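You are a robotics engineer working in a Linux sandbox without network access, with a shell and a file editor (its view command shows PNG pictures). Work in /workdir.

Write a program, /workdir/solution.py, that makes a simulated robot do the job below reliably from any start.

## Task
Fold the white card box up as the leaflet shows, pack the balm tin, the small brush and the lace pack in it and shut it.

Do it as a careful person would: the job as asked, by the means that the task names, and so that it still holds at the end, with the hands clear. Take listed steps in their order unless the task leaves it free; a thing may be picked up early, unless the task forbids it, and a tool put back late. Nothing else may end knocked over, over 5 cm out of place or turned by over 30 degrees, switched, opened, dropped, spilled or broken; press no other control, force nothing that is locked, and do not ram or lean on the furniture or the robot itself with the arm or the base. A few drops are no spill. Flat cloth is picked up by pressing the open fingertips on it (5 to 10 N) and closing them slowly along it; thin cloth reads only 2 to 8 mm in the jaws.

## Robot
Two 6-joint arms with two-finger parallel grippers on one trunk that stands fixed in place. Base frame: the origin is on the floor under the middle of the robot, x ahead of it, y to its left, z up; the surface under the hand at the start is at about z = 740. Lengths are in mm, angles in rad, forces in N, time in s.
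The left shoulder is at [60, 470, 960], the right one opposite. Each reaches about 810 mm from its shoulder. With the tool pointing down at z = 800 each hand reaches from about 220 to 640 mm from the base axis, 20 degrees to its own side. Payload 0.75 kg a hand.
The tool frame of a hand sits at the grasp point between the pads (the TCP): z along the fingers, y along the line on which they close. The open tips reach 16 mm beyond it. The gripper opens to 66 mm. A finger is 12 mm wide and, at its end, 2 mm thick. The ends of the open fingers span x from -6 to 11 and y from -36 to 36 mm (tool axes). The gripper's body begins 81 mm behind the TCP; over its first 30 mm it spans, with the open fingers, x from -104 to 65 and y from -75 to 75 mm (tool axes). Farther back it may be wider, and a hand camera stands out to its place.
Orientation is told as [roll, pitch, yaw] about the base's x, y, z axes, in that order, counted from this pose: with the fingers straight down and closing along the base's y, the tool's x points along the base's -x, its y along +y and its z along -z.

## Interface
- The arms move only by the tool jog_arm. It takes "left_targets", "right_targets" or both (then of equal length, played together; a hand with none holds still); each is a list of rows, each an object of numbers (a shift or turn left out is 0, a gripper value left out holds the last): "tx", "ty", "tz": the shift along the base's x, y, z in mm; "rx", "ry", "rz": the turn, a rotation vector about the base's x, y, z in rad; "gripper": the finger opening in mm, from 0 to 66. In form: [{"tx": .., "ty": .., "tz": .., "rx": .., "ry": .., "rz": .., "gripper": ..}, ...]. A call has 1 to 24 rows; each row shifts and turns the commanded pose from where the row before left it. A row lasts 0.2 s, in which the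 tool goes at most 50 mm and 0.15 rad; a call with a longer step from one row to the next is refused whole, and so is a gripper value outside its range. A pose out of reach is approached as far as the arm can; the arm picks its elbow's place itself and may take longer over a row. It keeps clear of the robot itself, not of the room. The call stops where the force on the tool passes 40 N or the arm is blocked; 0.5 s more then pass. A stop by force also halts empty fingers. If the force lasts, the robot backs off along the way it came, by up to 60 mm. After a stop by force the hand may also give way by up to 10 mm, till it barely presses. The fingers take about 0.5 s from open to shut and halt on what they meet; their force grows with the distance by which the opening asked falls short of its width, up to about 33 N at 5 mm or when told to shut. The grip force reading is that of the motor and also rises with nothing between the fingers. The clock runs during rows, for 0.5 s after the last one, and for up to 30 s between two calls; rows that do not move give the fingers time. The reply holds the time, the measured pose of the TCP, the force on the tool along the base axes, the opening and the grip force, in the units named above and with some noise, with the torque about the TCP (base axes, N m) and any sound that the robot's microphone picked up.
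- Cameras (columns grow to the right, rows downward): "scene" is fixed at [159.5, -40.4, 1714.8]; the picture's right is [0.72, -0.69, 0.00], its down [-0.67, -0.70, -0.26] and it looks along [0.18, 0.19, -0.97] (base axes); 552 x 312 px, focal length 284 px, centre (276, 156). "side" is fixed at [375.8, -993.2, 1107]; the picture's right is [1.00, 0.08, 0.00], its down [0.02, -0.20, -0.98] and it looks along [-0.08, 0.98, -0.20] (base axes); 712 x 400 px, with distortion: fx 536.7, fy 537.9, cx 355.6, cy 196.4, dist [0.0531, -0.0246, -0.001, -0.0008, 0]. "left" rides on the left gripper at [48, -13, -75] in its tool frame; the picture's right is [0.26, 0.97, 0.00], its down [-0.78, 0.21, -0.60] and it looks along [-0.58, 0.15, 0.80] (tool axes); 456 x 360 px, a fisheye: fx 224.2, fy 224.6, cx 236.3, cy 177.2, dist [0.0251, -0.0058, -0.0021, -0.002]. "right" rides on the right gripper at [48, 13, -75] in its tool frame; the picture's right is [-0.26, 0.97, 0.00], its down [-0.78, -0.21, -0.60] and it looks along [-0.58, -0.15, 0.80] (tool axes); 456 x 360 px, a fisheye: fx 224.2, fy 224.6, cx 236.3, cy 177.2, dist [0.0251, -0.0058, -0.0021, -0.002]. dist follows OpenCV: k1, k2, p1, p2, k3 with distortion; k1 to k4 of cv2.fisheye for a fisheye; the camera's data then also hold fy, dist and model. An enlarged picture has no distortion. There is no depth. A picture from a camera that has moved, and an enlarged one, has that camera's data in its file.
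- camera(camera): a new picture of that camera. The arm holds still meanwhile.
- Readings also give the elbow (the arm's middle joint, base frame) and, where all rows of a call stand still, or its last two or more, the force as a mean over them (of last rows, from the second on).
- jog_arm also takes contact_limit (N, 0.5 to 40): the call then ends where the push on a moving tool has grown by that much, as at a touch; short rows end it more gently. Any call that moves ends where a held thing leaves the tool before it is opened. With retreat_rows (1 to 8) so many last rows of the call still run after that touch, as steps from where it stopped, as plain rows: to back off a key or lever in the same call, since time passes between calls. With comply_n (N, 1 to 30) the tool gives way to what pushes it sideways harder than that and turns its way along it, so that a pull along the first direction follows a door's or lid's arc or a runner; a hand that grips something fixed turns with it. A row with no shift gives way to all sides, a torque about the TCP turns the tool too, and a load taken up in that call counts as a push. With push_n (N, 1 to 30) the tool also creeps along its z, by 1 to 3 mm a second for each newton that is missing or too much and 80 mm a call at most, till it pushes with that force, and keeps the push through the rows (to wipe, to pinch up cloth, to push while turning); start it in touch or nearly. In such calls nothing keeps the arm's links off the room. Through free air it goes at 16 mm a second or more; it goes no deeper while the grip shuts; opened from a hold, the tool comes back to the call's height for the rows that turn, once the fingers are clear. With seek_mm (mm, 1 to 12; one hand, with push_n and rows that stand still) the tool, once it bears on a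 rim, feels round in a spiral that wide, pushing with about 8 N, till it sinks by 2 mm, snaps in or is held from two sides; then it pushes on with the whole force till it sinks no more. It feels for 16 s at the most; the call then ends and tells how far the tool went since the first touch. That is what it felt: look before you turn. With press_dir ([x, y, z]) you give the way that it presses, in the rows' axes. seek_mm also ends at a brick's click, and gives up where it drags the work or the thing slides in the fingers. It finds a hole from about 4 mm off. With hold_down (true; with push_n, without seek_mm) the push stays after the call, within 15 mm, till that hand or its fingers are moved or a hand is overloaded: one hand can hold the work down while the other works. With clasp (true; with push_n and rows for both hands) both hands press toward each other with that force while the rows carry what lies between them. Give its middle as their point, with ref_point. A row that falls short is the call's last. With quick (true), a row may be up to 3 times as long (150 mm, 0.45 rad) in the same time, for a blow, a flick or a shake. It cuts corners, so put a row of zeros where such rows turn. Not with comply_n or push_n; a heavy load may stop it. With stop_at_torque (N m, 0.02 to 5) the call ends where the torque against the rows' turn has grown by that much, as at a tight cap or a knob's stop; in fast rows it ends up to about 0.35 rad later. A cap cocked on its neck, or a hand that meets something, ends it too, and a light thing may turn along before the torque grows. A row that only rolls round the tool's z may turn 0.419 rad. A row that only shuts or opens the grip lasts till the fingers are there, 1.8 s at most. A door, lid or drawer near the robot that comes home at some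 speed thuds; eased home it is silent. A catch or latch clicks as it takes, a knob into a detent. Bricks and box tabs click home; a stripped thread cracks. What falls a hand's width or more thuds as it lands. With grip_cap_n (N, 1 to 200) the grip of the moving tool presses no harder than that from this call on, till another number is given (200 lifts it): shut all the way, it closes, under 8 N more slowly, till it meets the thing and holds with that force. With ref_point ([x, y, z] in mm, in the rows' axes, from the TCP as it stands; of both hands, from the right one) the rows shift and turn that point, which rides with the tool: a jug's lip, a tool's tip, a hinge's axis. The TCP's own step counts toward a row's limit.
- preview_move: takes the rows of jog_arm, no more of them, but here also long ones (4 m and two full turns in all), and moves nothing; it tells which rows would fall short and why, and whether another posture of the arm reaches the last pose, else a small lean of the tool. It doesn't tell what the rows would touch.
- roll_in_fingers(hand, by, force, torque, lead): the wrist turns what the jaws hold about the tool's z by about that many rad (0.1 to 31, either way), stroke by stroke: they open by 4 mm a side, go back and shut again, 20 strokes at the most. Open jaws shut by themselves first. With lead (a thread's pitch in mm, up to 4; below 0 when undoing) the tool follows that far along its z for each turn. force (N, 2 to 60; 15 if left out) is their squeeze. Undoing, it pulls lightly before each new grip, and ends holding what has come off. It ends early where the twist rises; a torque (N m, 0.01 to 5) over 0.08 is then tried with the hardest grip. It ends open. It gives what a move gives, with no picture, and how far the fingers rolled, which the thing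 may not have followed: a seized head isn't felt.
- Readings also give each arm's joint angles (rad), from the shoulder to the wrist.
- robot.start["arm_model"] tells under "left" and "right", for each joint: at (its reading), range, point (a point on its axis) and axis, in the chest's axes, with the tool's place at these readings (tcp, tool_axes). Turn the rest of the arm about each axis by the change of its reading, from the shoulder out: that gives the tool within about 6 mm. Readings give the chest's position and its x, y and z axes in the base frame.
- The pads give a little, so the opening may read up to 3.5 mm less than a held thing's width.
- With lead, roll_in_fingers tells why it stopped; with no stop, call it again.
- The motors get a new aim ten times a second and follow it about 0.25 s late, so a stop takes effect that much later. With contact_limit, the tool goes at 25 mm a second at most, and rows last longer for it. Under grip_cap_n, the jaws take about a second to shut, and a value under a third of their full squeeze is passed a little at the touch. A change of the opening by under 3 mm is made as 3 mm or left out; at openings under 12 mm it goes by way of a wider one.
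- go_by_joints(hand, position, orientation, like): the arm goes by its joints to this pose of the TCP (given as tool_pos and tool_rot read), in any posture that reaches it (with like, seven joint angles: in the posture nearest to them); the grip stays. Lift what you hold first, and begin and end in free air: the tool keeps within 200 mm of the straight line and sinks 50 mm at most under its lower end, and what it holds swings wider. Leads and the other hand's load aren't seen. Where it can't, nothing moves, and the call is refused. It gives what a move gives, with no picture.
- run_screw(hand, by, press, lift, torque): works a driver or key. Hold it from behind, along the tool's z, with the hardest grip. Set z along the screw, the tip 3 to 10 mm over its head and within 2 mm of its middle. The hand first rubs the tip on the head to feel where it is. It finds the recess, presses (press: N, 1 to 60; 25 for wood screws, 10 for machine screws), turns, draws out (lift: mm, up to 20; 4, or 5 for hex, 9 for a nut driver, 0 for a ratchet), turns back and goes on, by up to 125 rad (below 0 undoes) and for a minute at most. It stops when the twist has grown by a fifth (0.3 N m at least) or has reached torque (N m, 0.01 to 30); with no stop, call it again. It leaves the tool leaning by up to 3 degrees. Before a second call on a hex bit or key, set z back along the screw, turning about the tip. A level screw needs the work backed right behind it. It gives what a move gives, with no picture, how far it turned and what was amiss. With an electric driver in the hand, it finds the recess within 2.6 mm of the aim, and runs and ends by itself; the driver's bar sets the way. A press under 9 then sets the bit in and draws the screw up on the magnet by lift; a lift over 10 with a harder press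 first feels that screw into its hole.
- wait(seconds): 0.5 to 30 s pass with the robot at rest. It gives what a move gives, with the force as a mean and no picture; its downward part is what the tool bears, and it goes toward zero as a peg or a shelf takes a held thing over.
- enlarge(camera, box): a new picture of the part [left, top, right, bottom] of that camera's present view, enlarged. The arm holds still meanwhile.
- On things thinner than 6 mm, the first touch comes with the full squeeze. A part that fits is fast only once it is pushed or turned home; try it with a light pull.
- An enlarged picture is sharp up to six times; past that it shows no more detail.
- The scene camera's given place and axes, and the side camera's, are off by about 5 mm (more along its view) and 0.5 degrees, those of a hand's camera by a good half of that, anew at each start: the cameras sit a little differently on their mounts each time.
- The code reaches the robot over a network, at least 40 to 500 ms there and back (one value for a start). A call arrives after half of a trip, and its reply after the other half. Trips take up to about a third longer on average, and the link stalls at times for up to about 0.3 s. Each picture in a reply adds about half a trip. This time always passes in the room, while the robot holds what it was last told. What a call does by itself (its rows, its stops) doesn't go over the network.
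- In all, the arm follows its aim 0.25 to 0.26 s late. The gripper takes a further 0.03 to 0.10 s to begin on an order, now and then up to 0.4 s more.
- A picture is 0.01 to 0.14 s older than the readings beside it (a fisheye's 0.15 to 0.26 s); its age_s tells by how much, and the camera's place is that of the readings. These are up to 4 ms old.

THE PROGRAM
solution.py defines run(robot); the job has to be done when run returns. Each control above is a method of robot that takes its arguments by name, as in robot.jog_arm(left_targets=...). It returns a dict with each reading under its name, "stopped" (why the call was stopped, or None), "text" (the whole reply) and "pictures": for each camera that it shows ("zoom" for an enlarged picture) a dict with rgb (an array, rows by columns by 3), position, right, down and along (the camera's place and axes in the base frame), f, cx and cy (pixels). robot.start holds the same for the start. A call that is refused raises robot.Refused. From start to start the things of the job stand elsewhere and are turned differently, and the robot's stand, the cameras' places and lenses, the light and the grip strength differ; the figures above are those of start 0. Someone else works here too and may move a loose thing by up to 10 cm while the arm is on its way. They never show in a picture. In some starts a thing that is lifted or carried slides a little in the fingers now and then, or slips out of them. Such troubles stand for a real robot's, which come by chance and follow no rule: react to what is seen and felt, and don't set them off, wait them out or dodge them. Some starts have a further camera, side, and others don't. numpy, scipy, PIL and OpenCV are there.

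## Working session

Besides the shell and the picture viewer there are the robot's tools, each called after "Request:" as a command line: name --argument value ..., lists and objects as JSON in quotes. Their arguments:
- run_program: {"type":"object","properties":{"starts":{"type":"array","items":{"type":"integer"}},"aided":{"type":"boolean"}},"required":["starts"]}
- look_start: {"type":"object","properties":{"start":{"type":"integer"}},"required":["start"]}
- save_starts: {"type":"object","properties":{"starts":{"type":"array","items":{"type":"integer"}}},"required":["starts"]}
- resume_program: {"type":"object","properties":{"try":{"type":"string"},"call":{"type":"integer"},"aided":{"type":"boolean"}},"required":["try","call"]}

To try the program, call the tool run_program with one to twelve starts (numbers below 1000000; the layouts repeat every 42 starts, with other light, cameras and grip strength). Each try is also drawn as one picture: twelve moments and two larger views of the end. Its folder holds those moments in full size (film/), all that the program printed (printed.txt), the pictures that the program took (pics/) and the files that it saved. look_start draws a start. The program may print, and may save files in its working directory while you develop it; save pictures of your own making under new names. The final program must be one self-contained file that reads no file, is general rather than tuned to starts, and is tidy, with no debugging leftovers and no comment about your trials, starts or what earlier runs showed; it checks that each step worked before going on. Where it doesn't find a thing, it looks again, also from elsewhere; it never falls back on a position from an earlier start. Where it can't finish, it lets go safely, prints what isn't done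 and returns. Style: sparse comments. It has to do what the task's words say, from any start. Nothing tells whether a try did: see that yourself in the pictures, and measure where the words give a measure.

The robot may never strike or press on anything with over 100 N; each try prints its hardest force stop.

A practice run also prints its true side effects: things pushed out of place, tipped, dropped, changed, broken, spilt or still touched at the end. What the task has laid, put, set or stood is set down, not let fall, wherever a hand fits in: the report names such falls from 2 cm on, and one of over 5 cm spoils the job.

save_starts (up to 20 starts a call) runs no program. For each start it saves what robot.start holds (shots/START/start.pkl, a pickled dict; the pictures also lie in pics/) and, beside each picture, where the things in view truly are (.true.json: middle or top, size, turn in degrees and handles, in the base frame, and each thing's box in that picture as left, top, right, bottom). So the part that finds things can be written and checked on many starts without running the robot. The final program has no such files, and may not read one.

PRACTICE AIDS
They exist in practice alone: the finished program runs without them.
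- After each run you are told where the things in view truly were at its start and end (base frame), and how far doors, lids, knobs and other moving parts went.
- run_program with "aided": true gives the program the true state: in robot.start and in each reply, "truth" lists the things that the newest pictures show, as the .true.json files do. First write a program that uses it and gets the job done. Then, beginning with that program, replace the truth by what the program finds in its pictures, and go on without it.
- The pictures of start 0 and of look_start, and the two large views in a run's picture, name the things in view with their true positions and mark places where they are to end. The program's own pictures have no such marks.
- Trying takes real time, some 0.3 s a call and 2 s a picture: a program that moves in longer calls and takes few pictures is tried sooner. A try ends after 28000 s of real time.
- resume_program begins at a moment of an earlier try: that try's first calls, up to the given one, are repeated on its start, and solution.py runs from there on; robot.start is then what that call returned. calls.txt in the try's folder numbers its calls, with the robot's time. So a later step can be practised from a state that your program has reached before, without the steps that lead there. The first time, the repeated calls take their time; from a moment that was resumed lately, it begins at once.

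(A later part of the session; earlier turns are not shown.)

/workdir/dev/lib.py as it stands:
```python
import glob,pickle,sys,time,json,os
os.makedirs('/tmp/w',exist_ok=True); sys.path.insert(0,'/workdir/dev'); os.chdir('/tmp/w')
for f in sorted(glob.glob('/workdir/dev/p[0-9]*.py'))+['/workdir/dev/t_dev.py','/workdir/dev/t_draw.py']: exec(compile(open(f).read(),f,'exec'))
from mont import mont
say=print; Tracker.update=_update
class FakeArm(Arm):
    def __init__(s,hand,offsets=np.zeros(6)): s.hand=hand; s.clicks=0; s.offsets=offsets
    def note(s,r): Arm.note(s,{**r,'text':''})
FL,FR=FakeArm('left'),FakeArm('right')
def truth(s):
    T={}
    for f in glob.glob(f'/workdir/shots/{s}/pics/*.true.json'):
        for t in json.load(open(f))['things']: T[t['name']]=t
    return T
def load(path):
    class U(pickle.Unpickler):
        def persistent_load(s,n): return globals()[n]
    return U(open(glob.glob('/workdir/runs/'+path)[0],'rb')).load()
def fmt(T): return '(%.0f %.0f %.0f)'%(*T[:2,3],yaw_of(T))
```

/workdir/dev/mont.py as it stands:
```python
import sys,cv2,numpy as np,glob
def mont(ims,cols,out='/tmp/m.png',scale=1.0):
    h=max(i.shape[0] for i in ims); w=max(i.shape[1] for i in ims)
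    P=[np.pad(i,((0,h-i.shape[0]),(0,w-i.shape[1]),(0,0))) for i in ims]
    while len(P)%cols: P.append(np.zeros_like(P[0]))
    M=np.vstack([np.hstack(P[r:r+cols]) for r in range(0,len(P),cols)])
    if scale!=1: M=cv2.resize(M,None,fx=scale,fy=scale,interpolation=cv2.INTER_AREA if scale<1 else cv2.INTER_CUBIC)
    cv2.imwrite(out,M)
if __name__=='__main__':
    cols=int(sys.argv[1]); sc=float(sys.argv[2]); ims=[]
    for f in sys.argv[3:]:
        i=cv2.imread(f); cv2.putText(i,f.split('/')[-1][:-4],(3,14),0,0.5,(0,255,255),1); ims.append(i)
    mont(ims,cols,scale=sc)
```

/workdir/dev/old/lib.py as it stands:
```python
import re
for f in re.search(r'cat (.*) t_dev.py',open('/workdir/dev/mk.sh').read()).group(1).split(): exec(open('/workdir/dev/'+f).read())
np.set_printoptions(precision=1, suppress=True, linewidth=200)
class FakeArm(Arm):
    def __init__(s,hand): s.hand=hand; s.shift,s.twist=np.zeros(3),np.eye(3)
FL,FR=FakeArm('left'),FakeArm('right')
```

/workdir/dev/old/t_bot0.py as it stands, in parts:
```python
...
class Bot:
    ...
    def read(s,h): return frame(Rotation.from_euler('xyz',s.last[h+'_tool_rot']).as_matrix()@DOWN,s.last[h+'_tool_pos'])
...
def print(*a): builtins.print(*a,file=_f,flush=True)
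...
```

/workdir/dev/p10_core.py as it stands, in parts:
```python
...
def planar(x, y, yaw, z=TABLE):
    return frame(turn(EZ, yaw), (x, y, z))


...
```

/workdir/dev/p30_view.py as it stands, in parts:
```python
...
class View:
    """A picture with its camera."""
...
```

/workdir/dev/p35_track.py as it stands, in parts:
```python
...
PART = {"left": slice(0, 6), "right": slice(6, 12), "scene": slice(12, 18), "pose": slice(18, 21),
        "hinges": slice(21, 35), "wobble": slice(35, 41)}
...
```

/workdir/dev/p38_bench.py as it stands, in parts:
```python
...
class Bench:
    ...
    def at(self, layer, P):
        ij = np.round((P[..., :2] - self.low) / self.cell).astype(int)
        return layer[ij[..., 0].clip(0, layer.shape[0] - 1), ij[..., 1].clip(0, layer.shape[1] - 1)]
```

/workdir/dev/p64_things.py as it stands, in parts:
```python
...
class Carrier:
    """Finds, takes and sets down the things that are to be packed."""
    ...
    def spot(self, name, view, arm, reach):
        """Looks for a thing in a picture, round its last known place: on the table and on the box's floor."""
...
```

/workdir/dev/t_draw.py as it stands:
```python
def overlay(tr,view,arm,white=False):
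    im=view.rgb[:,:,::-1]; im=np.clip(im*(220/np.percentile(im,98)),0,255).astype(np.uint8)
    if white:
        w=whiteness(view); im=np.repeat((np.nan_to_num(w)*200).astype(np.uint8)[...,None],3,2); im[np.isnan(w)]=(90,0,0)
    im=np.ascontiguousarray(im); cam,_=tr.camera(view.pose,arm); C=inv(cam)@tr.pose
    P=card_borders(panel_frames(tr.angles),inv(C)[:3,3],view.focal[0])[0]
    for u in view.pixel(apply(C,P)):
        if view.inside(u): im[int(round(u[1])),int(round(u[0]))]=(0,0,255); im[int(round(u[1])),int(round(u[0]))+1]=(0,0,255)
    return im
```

```bash
cd /workdir/dev; cat lg.py | head -30; python3 lg.py 056_start5 right 1628 1652; python3 lg.py 056_start5 left 1638 1652
```

```text
# lg run hand i0 i1: readings per call
exec(open('lib.py').read())
L=pickle.load(open(glob.glob('/workdir/runs/'+sys.argv[1])[0]+'/log.pkl','rb')); h=sys.argv[2]
for i in range(int(sys.argv[3]),int(sys.argv[4])+1):
    n,r=L[i]; k=r['kw']
    if h+'_tool_pos' not in r: print(i,n,k.get('camera','')); continue
    rows=k.get(h+'_targets'); 
    if rows is None and n=='jog_arm': continue
    a=FakeArm(h); a.note(r); z=a.read[:3,2]
    d=np.sum([[x.get(c,0) for c in ('tx','ty','tz')] for x in rows or [{}]],0)
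    print(i,len(rows or []),d.round(0),'g',[x['gripper'] for x in rows or [] if 'gripper' in x][-1:],'->',(a.pose[:3,3]-(0,0,740)).round(0),'tilt %.0f'%np.degrees(np.arccos(-z[2])),'w%.1f g%.0f'%(a.width,a.squeeze),a.force.round(0),(r['stopped'] or '')[26:60])
1628 1 [1. 1. 2.] g [] -> [ 345. -109.   55.] tilt 45 w0.0 g24 [-2. -1.  1.] 
1629 1 [-0.  1.  2.] g [] -> [ 346. -109.   55.] tilt 45 w0.0 g24 [-0.  0. -1.] 
1630 1 [-0.  1. -4.] g [] -> [ 346. -108.   55.] tilt 45 w0.0 g24 [ 0. -1.  2.] 
1631 1 [-1.  0. -4.] g [] -> [ 347. -107.   55.] tilt 45 w0.0 g24 [ 0. -0.  3.] 
1632 1 [-1. -0. -3.] g [] -> [ 347. -107.   52.] tilt 45 w0.0 g24 [ 1. -1.  3.] 
1633 1 [-1. -0. -4.] g [] -> [ 346. -106.   49.] tilt 45 w0.0 g25 [1. 0. 3.] 
1634 1 [-1. -1. -3.] g [] -> [ 345. -104.   48.] tilt 45 w0.0 g24 [ 1. -0.  7.] 
1635 1 [-0. -1. -2.] g [] -> [ 345. -104.   48.] tilt 46 w0.0 g24 [-1. -2. 11.] 
1636 1 [-0. -2. -1.] g [] -> [ 345. -104.   48.] tilt 46 w0.0 g24 [1. 0. 9.] 
1637 1 [-0. -2. -1.] g [] -> [ 345. -104.   48.] tilt 46 w0.0 g24 [-0. -0. 12.] 
1638 enlarge scene
1651 5 [ 10. -49.  83.] g [] -> [ 347. -161.  109.] tilt 43 w0.0 g24 [ 2.  0. -5.] 
1652 enlarge scene
1638 enlarge scene
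1639 11 [  32. -213. -161.] g [55.0] -> [302. 240. 213.] tilt 52 w55.0 g0 [ 1. -0.  3.] 
1640 3 [   3.    0. -105.] g [55.0] -> [306. 236. 108.] tilt 52 w55.0 g0 [2. 0. 3.] 
1641 1 [-0.  5. -1.] g [55.0] -> [305. 241. 105.] tilt 52 w55.0 g0 [-1. -1.  3.] 
1642 2 [  8. -37. -28.] g [] -> [309. 209.  74.] tilt 52 w55.0 g0 [-4.  2.  2.] 
1643 1 [ 4. -5.  2.] g [] -> [314. 203.  76.] tilt 52 w55.0 g0 [-3.  4.  3.] 
1644 10 [  16. -113.   52.] g [] -> [329.  93. 126.] tilt 52 w54.7 g0 [-4.  4.  2.] 
1645 6 [  9. -46. -16.] g [] -> [341.  49. 110.] tilt 52 w54.7 g0 [-4.  6.  2.] 
1646 3 [  1. -20. -21.] g [] -> [341.  28.  90.] tilt 52 w55.0 g0 [-3.  6.  4.] 
1647 3 [  1.  -6. -15.] g [] -> [343.  20.  74.] tilt 49 w55.2 g0 [-4.  6.  4.] 
1648 3 [-1. -6. -7.] g [] -> [343.  16.  68.] tilt 45 w55.2 g1 [-3.  6.  5.] 
1649 3 [-1. -5. -8.] g [] -> [342.  12.  61.] tilt 42 w55.2 g1 [-3.  6.  7.] 
1650 1 [-1. -0. -1.] g [] -> [342.  11.  59.] tilt 42 w55.2 g2 [-3.  4.  6.] 
1652 enlarge scene
```

```bash
cd /workdir/dev; cat ov.py; cat tips.py; python3 ov.py 056_start5 2 1.2 1638 1652 1657 1668
```

```text
# ov.py run cols scale idx...: pictures with the fitted outline
exec(open('lib.py').read())
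L=pickle.load(open(glob.glob('/workdir/runs/'+sys.argv[1]+'*')[0]+'/log.pkl','rb')); ims=[]
for i in sys.argv[4:]:
    r=L[int(i)][1]; v=View(list(r['pictures'].values())[0])
    if 'fit' in r:
        tr=Tracker(); tr.x[:]=r['fit'][1]; a=r['fit'][2]; arm=None
        if a: arm=FakeArm(a[0],tr.x[PART[a[0]]]); arm.joints,arm.lens,arm.mount=a[1:]
        im=overlay(tr,v,arm)
    else: im=np.ascontiguousarray(np.clip(v.rgb[:,:,::-1]*(220/np.percentile(v.rgb,98)),0,255).astype(np.uint8))
    im=cv2.resize(im,(456,int(456*im.shape[0]/im.shape[1])),interpolation=cv2.INTER_AREA); cv2.putText(im,'#'+i,(3,22),0,0.8,(0,255,255),2); ims.append(im)
mont(ims,int(sys.argv[2]),scale=float(sys.argv[3]))
# tips.py run hand i0 i1: both fingertips in the last fitted box frame
exec(open('lib.py').read())
L=pickle.load(open(glob.glob(f'/workdir/runs/{sys.argv[1]}')[0]+'/log.pkl','rb')); h=sys.argv[2]; tr=Tracker(); a=FakeArm(h,tr.x[PART[h]])
if len(sys.argv)>5: tr.x[:]=load(sys.argv[5])['job'].box.x
for i,(n,r) in enumerate(L[:int(sys.argv[4])+1]):
    if 'fit' in r: tr.x[:]=r['fit'][1]
    if i<int(sys.argv[3]): continue
    if 'fit' in r: print(i,'look',fmt(tr.pose),'true',fmt(r['true']['pose']))
    if h+'_targets' in r['kw']:
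        a.note(r); T=inv(tr.pose)@a.pose; p=sorted([apply(T,s*a.width/2*EY) for s in (-1,1)],key=lambda p:p[0]+p[1]*0.9)
        print(i,'%2d'%len(r['kw'][h+'_targets']),'%.0f %.0f %.1f | %.0f %.0f %.1f'%(*p[0],*p[1]),'w%.0f g%.0f'%(a.width,a.squeeze),'F%.0f %.0f %.0f'%tuple(tr.pose[:3,:3].T@a.force),(r['stopped'] or '')[24:50])
```

```bash
cd /workdir/dev; cat > d15.py <<'E'
exec(open('lib.py').read())
import re
for run in sorted(glob.glob('/workdir/runs/056_*')):
    txt=open(run+'/out.txt').read(); M=dict((a,int(b)) for a,b in re.findall(r'MARK (\w+) (\d+)',txt))
    if 'stood' not in M: continue
    L=pickle.load(open(run+'/log.pkl','rb'))
    A=lambda i,n: L[i][1]['true']['ang'][n]
    print(run[-8:],'flap after pinch %.0f; before draw %.0f; after %.0f'%(A(M['flap'],'flap'),A(M['stood']-8,'flap'),A(M['stood'],'flap')),'back %.0f lid %.0f'%(A(M['stood'],'back'),A(M['stood'],'lid')),M, re.findall(r'\nflap .*',txt)[0][1:60])
E
python3 d15.py; grep -h "lid flap turns" /workdir/runs/056_*/*.txt | head -3; ls /workdir/runs/056_start0
```

```text
6_start0 flap after pinch 58; before draw 20; after 45 back 27 lid -1 {'cal': 38, 'room': 164, 'sideR': 392, 'sideL': 538, 'wingL': 636, 'wingR': 788, 'flap': 868, 'inner': 1039, 'fearR': 1160, 'fearL': 1206, 'bearL': 1305, 'bearR': 1352, 'ears': 1361, 'front': 1447, 'stood': 1487, 'packed': 1629} flap #791 -0 13 27 36 57 #868 f1 p0.0 (355 183 9) (364 143 
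6_start1 flap after pinch 44; before draw 19; after 39 back 28 lid -1 {'cal': 38, 'room': 172, 'sideL': 329, 'sideR': 552, 'wingL': 671, 'wingR': 923, 'flap': 1023, 'inner': 1171, 'fearR': 1235, 'fearL': 1285, 'bearL': 1332, 'bearR': 1423, 'ears': 1432, 'front': 1535, 'stood': 1589, 'packed': 1779} flap #926 -0 15 22 30 30 42 #1023 f1 p0.0 (357 342 -22) (33
_start16 flap after pinch 62; before draw 14; after 38 back 25 lid 14 {'cal': 38, 'room': 215, 'sideL': 373, 'sideR': 665, 'wingL': 793, 'wingR': 979, 'flap': 1121, 'inner': 1265, 'fearR': 1330, 'fearL': 1390, 'bearL': 1439, 'bearR': 1483, 'ears': 1492, 'front': 1595, 'stood': 1638, 'packed': 1797} flap #982 -0 19 30 29 28 33 40 62 #1121 f1 p0.0 (336 292 -1
_start20 flap after pinch 30; before draw 19; after 30 back 27 lid -1 {'cal': 38, 'room': 172, 'sideR': 558, 'sideL': 721, 'wingL': 810, 'wingR': 940, 'flap': 1005, 'inner': 1275, 'fearR': 1352, 'fearL': 1398, 'bearL': 1449, 'bearR': 1514, 'ears': 1523, 'front': 1626, 'stood': 1665, 'packed': 1830} flap #943 3 19/10 36/24 48/30 #1005 f1 p0.0 (418 247 16) (4
_start28 flap after pinch 61; before draw 18; after 49 back 26 lid 1 {'cal': 38, 'room': 117, 'sideL': 290, 'sideR': 504, 'wingL': 687, 'wingR': 888, 'flap': 979, 'inner': 1164, 'fearR': 1231, 'fearL': 1285, 'bearL': 1331, 'bearR': 1400, 'ears': 1409, 'front': 1510, 'stood': 1568, 'packed': 1704} flap #891 -0 19 32 39 59 #979 f1 p0.0 (371 51 -4) (368 11 -
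6_start3 flap after pinch 52; before draw 15; after 36 back 26 lid 11 {'cal': 38, 'room': 149, 'sideR': 448, 'sideL': 605, 'wingL': 730, 'wingR': 882, 'flap': 948, 'inner': 1084, 'fearR': 1149, 'fearL': 1198, 'bearL': 1245, 'bearR': 1294, 'ears': 1303, 'front': 1424, 'stood': 1478} flap #885 -0 5 17 33 51 #948 f1 p0.0 (359 194 20) (385 148 
_start35 flap after pinch 53; before draw 14; after 36 back 27 lid 11 {'cal': 38, 'room': 175, 'sideR': 433, 'sideL': 612, 'wingL': 722, 'wingR': 834, 'flap': 896, 'inner': 1053, 'fearR': 1137, 'fearL': 1185, 'bearL': 1233, 'bearR': 1283, 'ears': 1292, 'front': 1398, 'stood': 1440} flap #837 -1 16/13 32 52 #896 f1 p0.0 (358 166 10) (365 141
6_start5 flap after pinch 53; before draw 13; after 35 back 25 lid 17 {'cal': 39, 'room': 112, 'sideL': 317, 'sideR': 577, 'wingL': 661, 'wingR': 819, 'flap': 901, 'inner': 1069, 'fearR': 1134, 'fearL': 1184, 'bearL': 1230, 'bearR': 1277, 'ears': 1286, 'front': 1413, 'stood': 1455, 'packed': 1610} flap #822 -0 12 26 30 52 #901 f1 p0.0 (395 212 9) (407 163 
6_start6 flap after pinch 63; before draw 18; after 47 back 26 lid 6 {'cal': 38, 'room': 133, 'sideL': 300, 'sideR': 521, 'wingL': 661, 'wingR': 859, 'flap': 969, 'inner': 1083, 'fearR': 1147, 'fearL': 1198, 'bearL': 1246, 'bearR': 1308, 'ears': 1317, 'front': 1540, 'stood': 1595} flap #862 -0 16 29 32 37/40 62 #969 f1 p0.0 (376 363 -12) (
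6_start8 flap after pinch 52; before draw 19; after 42 back 28 lid -1 {'cal': 38, 'room': 160, 'sideL': 313, 'sideR': 662, 'wingL': 775, 'wingR': 968, 'flap': 1078, 'inner': 1238, 'fearR': 1302, 'fearL': 1364, 'bearL': 1412, 'bearR': 1455, 'ears': 1464, 'front': 1563, 'stood': 1604, 'packed': 1773} flap #971 -0 7 8/6 23 32 35 51 #1078 f1 p0.0 (303 141 3) (3
6_start9 flap after pinch 60; before draw 14; after 36 back 28 lid 19 {'cal': 38, 'room': 192, 'sideL': 405, 'sideR': 647, 'wingL': 738, 'wingR': 891, 'flap': 988, 'inner': 1126, 'fearR': 1189, 'fearL': 1234, 'bearL': 1284, 'bearR': 1333, 'ears': 1342, 'front': 1445, 'stood': 1489, 'packed': 1634} flap #894 -0 6 16 29 35 59 #988 f1 p0.0 (383 288 14) (405 2
calls.txt
film
film.png
log.pkl
mark_bearL.pkl
mark_bearR.pkl
mark_cal.pkl
mark_ears.pkl
mark_fearL.pkl
mark_fearR.pkl
mark_flap.pkl
mark_front.pkl
mark_inner.pkl
mark_packed.pkl
mark_room.pkl
mark_sideL.pkl
mark_sideR.pkl
mark_stood.pkl
mark_wingL.pkl
mark_wingR.pkl
out.txt
pics
printed.txt
solution.py
```

View /tmp/m.png

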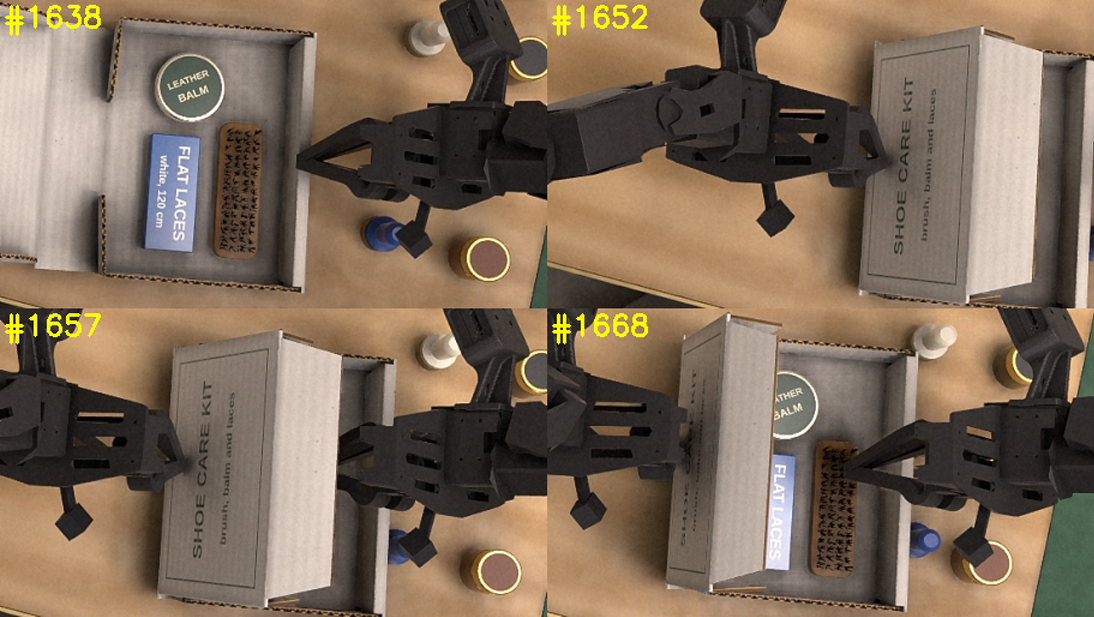

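```bash
cd /workdir/dev; python3 lg.py 056_start35 left 1443 1465; python3 lg.py 056_start35 right 1443 1465 | grep -v camera; python3 lg.py 056_start3 left 1618 1635;  python3 lg.py 056_start3 right 1618 1635 | grep -v camera
```

```text
1443 enlarge scene
1444 17 [ 314. -391. -190.] g [66.0] -> [576.  91. 170.] tilt 30 w65.9 g0 [-10.   8.  -0.] 
1445 3 [ 11.  -6. -92.] g [66.0] -> [589.  78.  84.] tilt 32 w65.9 g0 [-0.  0.  2.] 
1446 1 [-3.  7. -6.] g [66.0] -> [587.  86.  72.] tilt 31 w65.9 g0 [ 4. -4.  0.] 
1447 camera left
1448 20 [-315.  391.  289.] g [] -> [272. 477. 368.] tilt 2 w65.9 g0 [ 6. -0.  3.] 
1449 1 [-8.  2. -7.] g [] -> [262. 480. 362.] tilt 3 w65.9 g0 [ 5. -1.  5.] 
1450 enlarge scene
1451 17 [ 315. -391. -186.] g [66.0] -> [579.  94. 166.] tilt 31 w65.9 g0 [-10.   7.  -2.] 
1452 3 [  6.  -8. -88.] g [66.0] -> [588.  81.  84.] tilt 32 w65.9 g0 [ 3. -2.  2.] 
1453 1 [-3.  4. -6.] g [66.0] -> [583.  86.  71.] tilt 31 w65.9 g0 [ 6. -4.  1.] 
1454 1 [ 2. -1.  7.] g [66.0] -> [582.  88.  70.] tilt 31 w65.9 g0 [-0.  1. -1.] 
1455 1 [ 3. -3.  8.] g [66.0] -> [585.  86.  76.] tilt 31 w65.9 g0 [-4.  3. -2.] 
1456 camera left
1457 20 [-313.  391.  286.] g [] -> [272. 475. 380.] tilt 1 w65.9 g0 [ 4. -0.  1.] 
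1458 1 [ -8.   4. -19.] g [] -> [262. 479. 362.] tilt 3 w65.9 g0 [ 5. -0.  5.] 
1459 enlarge scene
1460 17 [ 315. -390. -186.] g [66.0] -> [581.  92. 167.] tilt 31 w65.9 g0 [-9.  8. -0.] 
1461 3 [  4.  -7. -89.] g [66.0] -> [589.  82.  85.] tilt 32 w65.9 g0 [ 2. -2.  2.] 
1462 1 [-3.  3. -7.] g [66.0] -> [585.  84.  76.] tilt 32 w65.9 g0 [ 2. -3.  2.] 
1463 camera left
1464 20 [-313.  393.  286.] g [] -> [269. 479. 365.] tilt 3 w65.9 g0 [4. 0. 2.] 
1465 1 [-5.  0. -4.] g [] -> [262. 480. 361.] tilt 3 w65.9 g0 [5. 0. 4.] 
1443 enlarge scene
1450 enlarge scene
1459 enlarge scene
1618 enlarge scene
1619 17 [ 299. -354. -192.] g [66.0] -> [572. 114. 166.] tilt 29 w65.9 g0 [-9. 10. -1.] 
1620 3 [  3.   1. -92.] g [66.0] -> [575. 113.  77.] tilt 29 w65.9 g0 [ 1. -2.  2.] 
1621 camera left
1622 20 [-299.  354.  286.] g [] -> [277. 466. 367.] tilt 2 w65.9 g0 [4. 0. 2.] 
1623 1 [-8. -0. -4.] g [] -> [268. 465. 363.] tilt 2 w65.9 g0 [ 4. -0.  4.] 
1624 enlarge scene
1625 17 [ 299. -353. -190.] g [66.0] -> [565. 117. 165.] tilt 29 w65.9 g0 [-10.   9.  -1.] 
1626 3 [ 10.  -3. -92.] g [66.0] -> [576. 115.  73.] tilt 29 w65.9 g0 [-9.  8.  2.] 
1627 camera left
1628 20 [-299.  353.  289.] g [] -> [278. 463. 371.] tilt 3 w65.9 g0 [ 4. -1.  4.] 
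1629 1 [-10.   2.  -8.] g [] -> [267. 465. 363.] tilt 2 w65.9 g0 [5. 1. 5.] 
1630 enlarge scene
1631 17 [ 300. -352. -190.] g [66.0] -> [570. 116. 165.] tilt 29 w65.9 g0 [-3.  4.  1.] 
1632 3 [  6.  -2. -92.] g [66.0] -> [574. 114.  78.] tilt 28 w65.9 g0 [ 1. -1.  3.] 
1633 camera left
1634 20 [-298.  353.  285.] g [] -> [275. 464. 365.] tilt 2 w65.9 g0 [5. 0. 2.] 
1635 1 [-7.  1. -3.] g [] -> [270. 465. 363.] tilt 2 w65.9 g0 [5. 0. 2.] 
1618 enlarge scene
1624 enlarge scene
1630 enlarge scene
```

```bash
cd /workdir; grep -v -E "look [lrs] ok|ear [fb]ear|held thing" runs/056_start7/out.txt | cut -c1-220; for s in 35 3; do grep -E "spot|LOST|MARK room" runs/056_start$s/out.txt; done
```

```text
MARK cal 38
MARK room 156
#156 shift (447 196 36) (455 315 36) 4.1
#213 shift (478 325 41) (455 330 41) 4.9
#295 shift (475 345 41) (455 330 41) 4.9
#387 STOP 9 (left hand): the force on the tool 
sideL #182 -0 2 6 5 20 28 41 41 66 78 81 #390 f0 p0.0 (454 313 40) (470 326 40)
MARK sideL 390
#390 shift (470 326 40) (455 285 9) 3.0
#494 STOP 1 (left hand): the force on the tool 
#558 STOP 1 (left hand): the force on the tool 
#585 shift (374 299 -0) (380 300 -36) 3.2
#612 STOP 1 (left hand): the force on the tool 
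#639 shift (363 317 -40) (380 315 -36) 4.3
#670 STOP 1 (left hand): the force on the tool 
#721 shift (362 327 -38) (395 330 -45) 4.3
#813 shift (374 355 -48) (395 345 -45) 4.2
#895 STOP 2 (left hand): the force on the tool 
#905 shift (379 360 -47) (395 345 -45) 4.2
sideR #404 1 1 1 1 2 1 1 0 1 1 0 1 1 1 21/17 25/20 23/20 30 34 64 64 74 79 79 79 80 #945 f0 p0.0 (452 282 8) (385 353 -46)
MARK sideR 945
#945 shift (385 353 -46) (380 330 -36) 2.2
#971 STOP 1 (left hand): the force on the tool 
#978 STOP 2 (left hand): the arm was blocked (h
#980 STOP 2 (left hand): the arm was blocked (h
#980 STUCK the left arm is held up on its way
END sideR=79 sideL=81 | 381 332 742 -36 0 [ 445.4 -361.2    7.5] [ 533.3 -339.3    8.5] [ 356.1 -445.9    8.5]
MARK room 175
MARK room 149
#1521 spot small r q0.55 693 -327 -2 err -17 8 -1
```

```bash
cd /workdir/dev; cat > d16.py <<'E'
exec(open('lib.py').read())
ims=[]
for run,mk,i,name,hand in [('056_start35','stood',1447,'small brush','left'),('056_start3','stood',1621,'balm tin','left'),('056_start6','stood',1871,'small brush','right')]:
    d=load(f'{run}/mark_{mk}.pkl'); j=d['job']; L=pickle.load(open(f'/workdir/runs/{run}/log.pkl','rb'))
    for a in j.arms: a.offsets=j.box.x[PART[a.hand]]
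    for n,r in L[:i]:
        if 'fit' in r: j.box.x[:]=r['fit'][1]
        if 'left_tool_pos' in r:
            for a in j.arms: a.note({**r,'text':''})
    arm=getattr(j,hand); v=View(L[i][1]['pictures'][hand]); DEV['both']=1
    print(run,fmt(j.things[name]),j.bench.at(j.bench.fixed[0],j.things[name][:3,3]))
    if run=='056_start6': j.things[name]=planar(328,-33,172,743)
    print(Carrier(j).spot(name,v,arm,50))
    ims.append(np.ascontiguousarray(v.rgb[:,:,::-1]))
    ims.append(cv2.applyColorMap(((j.bench.fixed[0]+20).clip(0,127)*2).astype(np.uint8),cv2.COLORMAP_JET)[::-1,::-1])
    ims[-1]=cv2.resize(ims[-1],(456,360))
mont(ims,2)
E
python3 d16.py; cat p30_view.py
```

```text
056_start35 (583 76 -2) 99.0
False
056_start3 (575 107 -8) 66.0
False
056_start6 (679 127 152) 86.36279
small brush 0 (288 -49 46) 0.25
small brush 3.0 (328 -25 166) 0.35
#-1 spot small r q0.35 328 -25 166 
False
def sample(image, uv):
    return cv2.remap(image, uv[..., 0].astype(np.float32), uv[..., 1].astype(np.float32), cv2.INTER_LINEAR,
                     borderMode=cv2.BORDER_REPLICATE)


def disc(radius):
    return cv2.getStructuringElement(cv2.MORPH_ELLIPSE, (2 * int(radius) + 1,) * 2)


class View:
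    """A picture with its camera."""

    def __init__(self, pic):
        self.rgb = np.asarray(pic["rgb"])
        self.h, self.w = self.rgb.shape[:2]
        axes = Rotation.from_matrix(np.array([pic["right"], pic["down"], pic["along"]], float).T).as_matrix()
        self.pose = frame(axes, pic["position"])
        self.focal = vec(pic["f"], pic.get("fy", pic["f"]))
        self.centre = vec(pic["cx"], pic["cy"]) - 0.5
        self.dist = np.asarray(pic["dist"], float) if pic.get("model") == "fisheye" else None
        self.colour = cv2.GaussianBlur(self.rgb.astype(np.float32), (0, 0), 0.6)
        self.grey = self.colour.mean(-1)

    def pixel(self, P):
        """Camera coordinates to pixels."""
        if self.dist is None:
            return P[..., :2] / np.maximum(P[..., 2:], 1.0) * self.focal + self.centre
        r = np.maximum(np.hypot(P[..., 0], P[..., 1]), 1e-9)
        a = np.arctan2(r, P[..., 2]).clip(0, 1.4)
        bent = a * np.polyval([*self.dist[::-1], 1], a * a)
        return P[..., :2] * (bent / r)[..., None] * self.focal + self.centre

    def project(self, P):
        return self.pixel(apply(inv(self.pose), P))

    def inside(self, uv, margin=2):
        ok = (uv >= margin).all(-1) & (uv[..., 0] < self.w - 1 - margin) & (uv[..., 1] < self.h - 1 - margin)
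        if self.dist is not None:
            ok &= np.linalg.norm(uv - self.centre, axis=-1) < 236 - margin
        return ok

    def fingers(self):
        """Where a hand's camera sees the robot."""
        if self.dist is None:
            return np.zeros_like(self.grey)
        dull = np.ptp(self.colour, axis=-1) < 8 + 0.25 * self.grey
        dark = cv2.morphologyEx((dull & (self.grey < 0.45 * np.percentile(self.grey, 90))).astype(np.uint8),
                                cv2.MORPH_OPEN, disc(2))
        parts = cv2.connectedComponents(dark)[1]
        return cv2.dilate((np.isin(parts, parts[-1]) * dark).astype(np.float32), disc(4))

    def normals(self, C, P, along, off):
        """Pixels of edge points, with the picture's normals there; C takes the points to camera coordinates."""
        uv = self.pixel(apply(C, P))
        t = unit_rows(self.pixel(apply(C, P + 0.1 * along)) - uv)
        n = np.stack([t[:, 1], -t[:, 0]], 1)
        return uv, n * np.sign((n * (self.pixel(apply(C, P + 0.1 * off)) - uv)).sum(1))[:, None]


def finger_outline(opening):
    """Points on the fingers' outline in the tool frame, with tangent and outward direction."""
    P, along, off = [], [], []
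    for s in (-1, 1):
        y = s * (opening / 2 + 0.35)
        far, near, outer = vec(-1.89, y, 16), vec(7.74, y, 16), vec(7.74, y + s * 2.77, 16)
        for start, way, span, count, outward in (
                (far, vec(-0.351, s * 0.095, -1), (2, 50), 20, -EX), (near, far - near, (0.15, 0.85), 6, EZ),
                (outer, vec(0.216, s * 0.391, -1), (2, 22), 12, s * EY)):
            P += [start + k * way for k in np.linspace(*span, count)]
            along += [way] * count
            off += [outward] * count
    return np.array(P), np.array(along), np.array(off)


def find_mount(view, lens, opening):
    """The hand camera's true frame on the tool, from where it sees the fingers; None if they don't stand out."""
    outline, spread, x = finger_outline(opening), vec(3, 3, 3, 0.01, 0.01, 0.01), np.zeros(6)

    def mount(x):
        return frame(rot(x[3:]), x[:3]) @ lens

    def misses(x):
        return ((found - view.pixel(apply(inv(mount(x)), outline[0]))) * n).sum(1) * strong
    for reach in (14, 10, 6, 4, 3, 2, 2):
        uv, n = view.normals(inv(mount(x)), *outline)
        steps = np.arange(-reach - 1, reach + 1.01, 0.25)
        profile = sample(view.grey, uv[:, None] + steps[:, None] * n[:, None])
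        rise, at = profile[:, 8:] - profile[:, :-8], steps[4:-4]
        best = (rise * np.exp(-0.5 * (at / reach) ** 2) / (profile[:, :-8] + 10) ** 0.7).argmax(1)
        weight = np.maximum(rise, 0) ** 3 * (abs(at - at[best][:, None]) < 1.6) + 1e-9
        found, strong = uv + (weight @ at / weight.sum(1))[:, None] * n, rise[np.arange(len(uv)), best] > 12
        x = least_squares(lambda x: np.r_[misses(x) / max(0.3, reach / 5), x / spread], x, x_scale=spread,
                          loss="cauchy", max_nfev=20).x
    return mount(x) if (strong & (abs(misses(x)) < 0.5)).mean() > 0.75 else None
```

View /tmp/m.png

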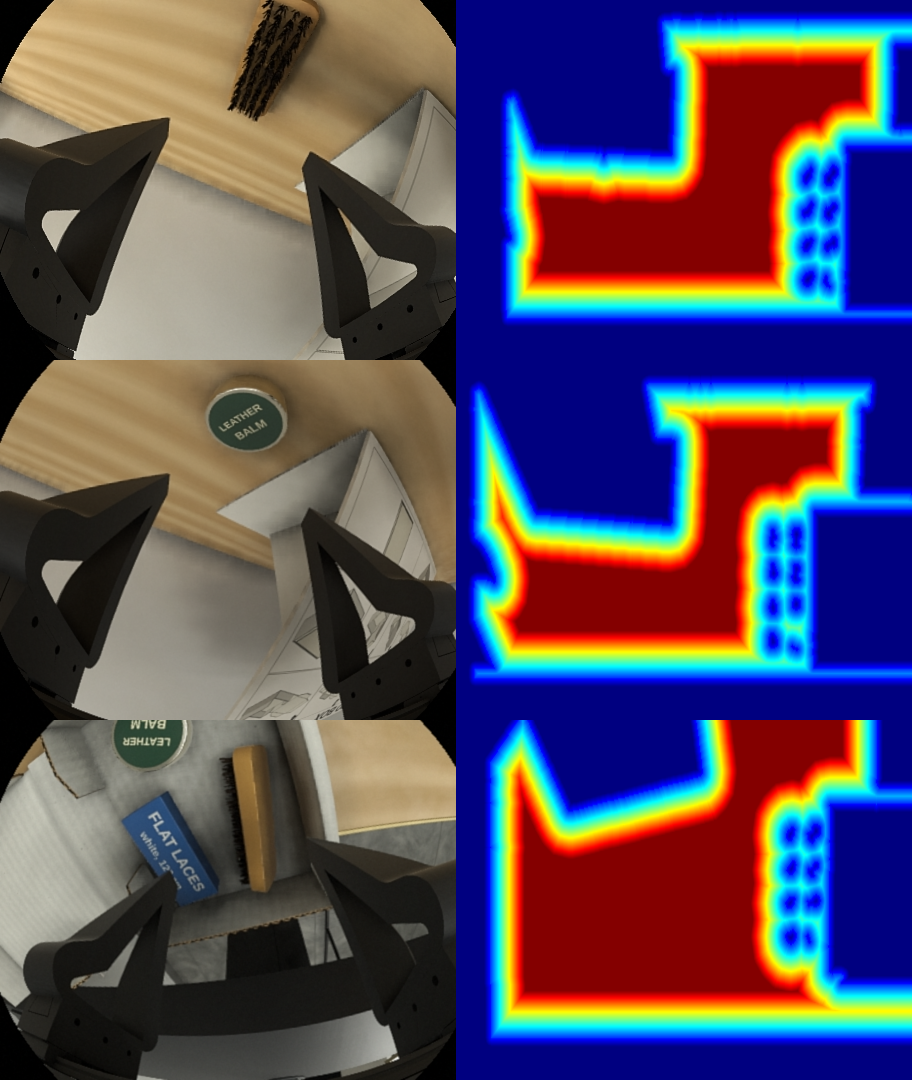

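```bash
cd /workdir/dev; python3 lg.py 056_start6 right 1598 1656 | cut -c1-130;  python3 lg.py 056_start6 left 1598 1656 | grep -v -E "camera|enlarge" | cut -c1-130; grep -E "spot|LOST|small brush|lace" ../runs/056_start6/out.txt
```

```text
1598 enlarge scene
1603 camera left
1656 enlarge scene
1599 24 [ 253. -223. -125.] g [66.0] -> [530. 255. 236.] tilt 23 w65.7 g0 [-9.  5. -2.] 
1600 13 [ 145. -119.  -74.] g [66.0] -> [679. 131. 160.] tilt 36 w65.7 g0 [-16.   9.  -1.] 
1601 3 [  5.  -3. -85.] g [66.0] -> [684. 126.  82.] tilt 35 w65.7 g0 [ 0. -0.  3.] 
1602 1 [-0.  2. -7.] g [66.0] -> [684. 126.  80.] tilt 35 w65.7 g0 [-0.  1.  3.] 
1604 2 [  3.   4. -50.] g [56.0] -> [682. 125.  55.] tilt 35 w55.8 g0 [-1.  1.  3.] 
1605 1 [  4.   4. -25.] g [56.0] -> [681. 125.  46.] tilt 35 w55.8 g0 [-5.  2.  4.] 
1606 1 [  5.   4. -16.] g [56.0] -> [682. 125.  44.] tilt 35 w55.8 g0 [ 3. -1.  2.] 
1607 1 [  4.   5. -14.] g [56.0] -> [681. 125.  35.] tilt 35 w55.8 g0 [-4.  2.  3.] 
1608 1 [  5.   4. -25.] g [] -> [680. 126.  23.] tilt 34 w55.8 g0 [-14.   8.   4.] 
1609 1 [  6.   3. -13.] g [] -> [681. 126.  16.] tilt 35 w55.8 g0 [-13.   8.   3.] 
1610 1 [ 2.  1. -1.] g [] -> [681. 126.  15.] tilt 35 w55.8 g0 [-12.   7.   5.] 
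1611 1 [ 2.  1. -1.] g [] -> [683. 129.  14.] tilt 35 w55.8 g0 [-15.   9.   2.] 
1612 1 [ 1.  0. -1.] g [] -> [685. 128.  13.] tilt 35 w55.8 g0 [-15.   9.   4.] 
1613 1 [ 1.  1. -1.] g [] -> [685. 128.  12.] tilt 35 w55.8 g0 [-10.   5.   2.] 
1614 1 [ 1.  1. -2.] g [] -> [686. 129.  10.] tilt 35 w55.8 g0 [-6.  4.  3.] 
1615 1 [ 0.  0. -1.] g [] -> [687. 128.  11.] tilt 35 w55.8 g0 [ 6. -4.  1.] 
1616 1 [-1.  0. -2.] g [] -> [687. 128.  10.] tilt 36 w55.8 g0 [ 5. -2.  1.] 
1617 1 [-1.  0. -2.] g [] -> [687. 128.  10.] tilt 36 w55.8 g0 [ 2. -1.  3.] 
1618 1 [-1.  0. -1.] g [] -> [686. 129.   6.] tilt 35 w55.8 g0 [ 6. -4.  1.] 
1619 1 [ 0. -0. -2.] g [] -> [686. 129.   5.] tilt 35 w55.8 g0 [-2.  1.  4.] 
1620 1 [ 0. -0. -1.] g [] -> [686. 129.   5.] tilt 36 w55.8 g0 [0. 0. 3.] 
1621 1 [0 0 0] g [0.0] -> [686. 128.   4.] tilt 36 w19.5 g23 [ 8. -5.  3.] 
1622 3 [ 0.  1. 91.] g [] -> [682. 132.  65.] tilt 33 w19.5 g23 [ 4. -3. -5.] 
1623 1 [ 4. -3. 29.] g [] -> [688. 129.  97.] tilt 36 w19.5 g23 [10. -6. -3.] 
1624 24 [-49.  26.   1.] g [] -> [635. 158. 100.] tilt 23 w19.5 g23 [10. -6. -4.] 
1625 24 [-53.  36.  -5.] g [] -> [577. 183. 103.] tilt 29 w19.5 g23 [15. -5. -4.] 
1626 9 [-23.  12.  -3.] g [] -> [555. 193. 105.] tilt 35 w19.5 g23 [13. -3. -4.] 
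1627 1 [ -3.   2. -15.] g [] -> [554. 198.  92.] tilt 34 w19.5 g23 [12. -3. -4.] 
1628 3 [ -1.  -2. -80.] g [] -> [556. 195.  28.] tilt 34 w19.5 g23 [-0.  1.  2.] 
1629 1 [ -3.   1. -15.] g [] -> [549. 197.  10.] tilt 33 w19.5 g23 [-10.   3.   2.] 
1630 1 [ 3. -1.  3.] g [] -> [551. 195.  11.] tilt 33 w19.5 g23 [-10.   3.   3.] 
1631 1 [ 1.  0. -2.] g [] -> [552. 195.  10.] tilt 33 w19.5 g23 [-10.   2.   2.] 
1632 1 [ 0.  1. -2.] g [] -> [551. 195.   9.] tilt 33 w19.5 g23 [-8.  2.  4.] 
1633 1 [ 1.  1. -1.] g [] -> [552. 196.   7.] tilt 33 w19.5 g23 [-9.  2.  3.] 
1634 1 [ 0.  0. -1.] g [] -> [552. 197.   6.] tilt 33 w19.5 g23 [-8.  2.  2.] 
1635 1 [ 0. -0. -2.] g [] -> [552. 197.   4.] tilt 33 w19.5 g23 [-10.   3.   4.] 
1636 1 [ 1. -1. -1.] g [] -> [552. 197.   3.] tilt 33 w19.5 g23 [-9.  3.  3.] 
1637 1 [ 0. -1. -2.] g [] -> [553. 197.   2.] tilt 33 w19.5 g23 [-10.   3.   3.] 
1638 1 [-0. -0. -1.] g [] -> [553. 197.  -0.] tilt 33 w19.5 g22 [-8.  4.  4.] 
1639 1 [-0. -0. -1.] g [] -> [556. 196.   0.] tilt 34 w19.5 g22 [-1.  2.  3.] 
1640 1 [-2. -0. -2.] g [] -> [556. 196.  -0.] tilt 34 w19.5 g22 [ 5. -1.  3.] 
1641 1 [-2. -0. -2.] g [] -> [557. 196.  -0.] tilt 34 w19.5 g22 [ 7. -0.  5.] 
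1642 1 [-2. -0. -1.] g [] -> [557. 196.  -0.] tilt 34 w19.5 g22 [ 9. -2.  6.] 
1643 1 [-2. -0. -1.] g [] -> [557. 196.  -0.] tilt 34 w19.5 g22 [ 8. -1.  6.] 
1644 1 [-2. -0. -1.] g [] -> [557. 196.  -0.] tilt 34 w19.5 g22 [10. -2.  5.] 
1645 1 [-2. -0. -1.] g [] -> [557. 196.  -0.] tilt 34 w19.5 g23 [12. -2.  6.] 
1646 1 [-2. -0. -1.] g [] -> [556. 196.  -0.] tilt 35 w19.5 g23 [12. -3.  6.] 
1647 1 [-2. -0. -1.] g [] -> [556. 196.  -0.] tilt 35 w19.5 g22 [13. -3.  6.] 
1648 1 [-2. -0. -1.] g [] -> [555. 197.   0.] tilt 35 w19.5 g22 [13. -2.  8.] 
1649 1 [-1. -0. -1.] g [] -> [554. 197.  -0.] tilt 35 w19.5 g22 [13. -3.  6.] 
1650 1 [-1. -1. -1.] g [] -> [554. 197.  -0.] tilt 35 w19.5 g23 [12. -2.  7.] 
1651 1 [-1. -1. -1.] g [] -> [554. 197.  -0.] tilt 35 w19.5 g23 [11. -1.  9.] 
1652 1 [0 0 0] g [37.0] -> [555. 198.   0.] tilt 35 w37.3 g0 [-0. -1.  1.] 
1653 3 [-3. 30. 80.] g [] -> [537. 220.  58.] tilt 33 w37.6 g0 [10. -3. -4.] 
1654 21 [-260.  244.  307.] g [] -> [279. 475. 374.] tilt 1 w37.6 g0 [ 4. -1.  2.] 
1655 1 [ -7.  -0. -13.] g [] -> [271. 476. 363.] tilt 2 w37.6 g0 [ 4. -0.  5.] 
#1598 small brush cost 31.9
#1656 small brush [173.7 181.3  14.5] 109.0
#1659 small brush cost 4.0
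#1706 small brush [-16.8 -17.2  16.5] 180.0
#1709 lace pack cost 31.4
#1760 lace pack [   7.3 -161.9    7.5] 94.0
#1763 lace pack cost 3.5
#1803 lace pack [-34.5  20.6  10.5] 181.0
#1843 small brush cost 28.8
#1871 spot small r q0.35 329 -25 166 err -3 7 -8
#1875 spot small s q0.54 328 -33 172 err -4 -1 -2
#1880 spot small r q0.30 328 -28 170 err -4 4 -4
#1884 spot small s q0.54 328 -33 172 err -4 -1 -2
#1889 spot small r q0.30 328 -28 170 err -4 4 -4
#1893 spot small s q0.54 328 -33 172 err -4 -1 -2
#1897 spot small r q0.31 329 -26 168 err -3 6 -6
#1901 spot small s q0.54 328 -33 172 err -4 -1 -2
#1901 STUCK the small brush can't be picked up
```

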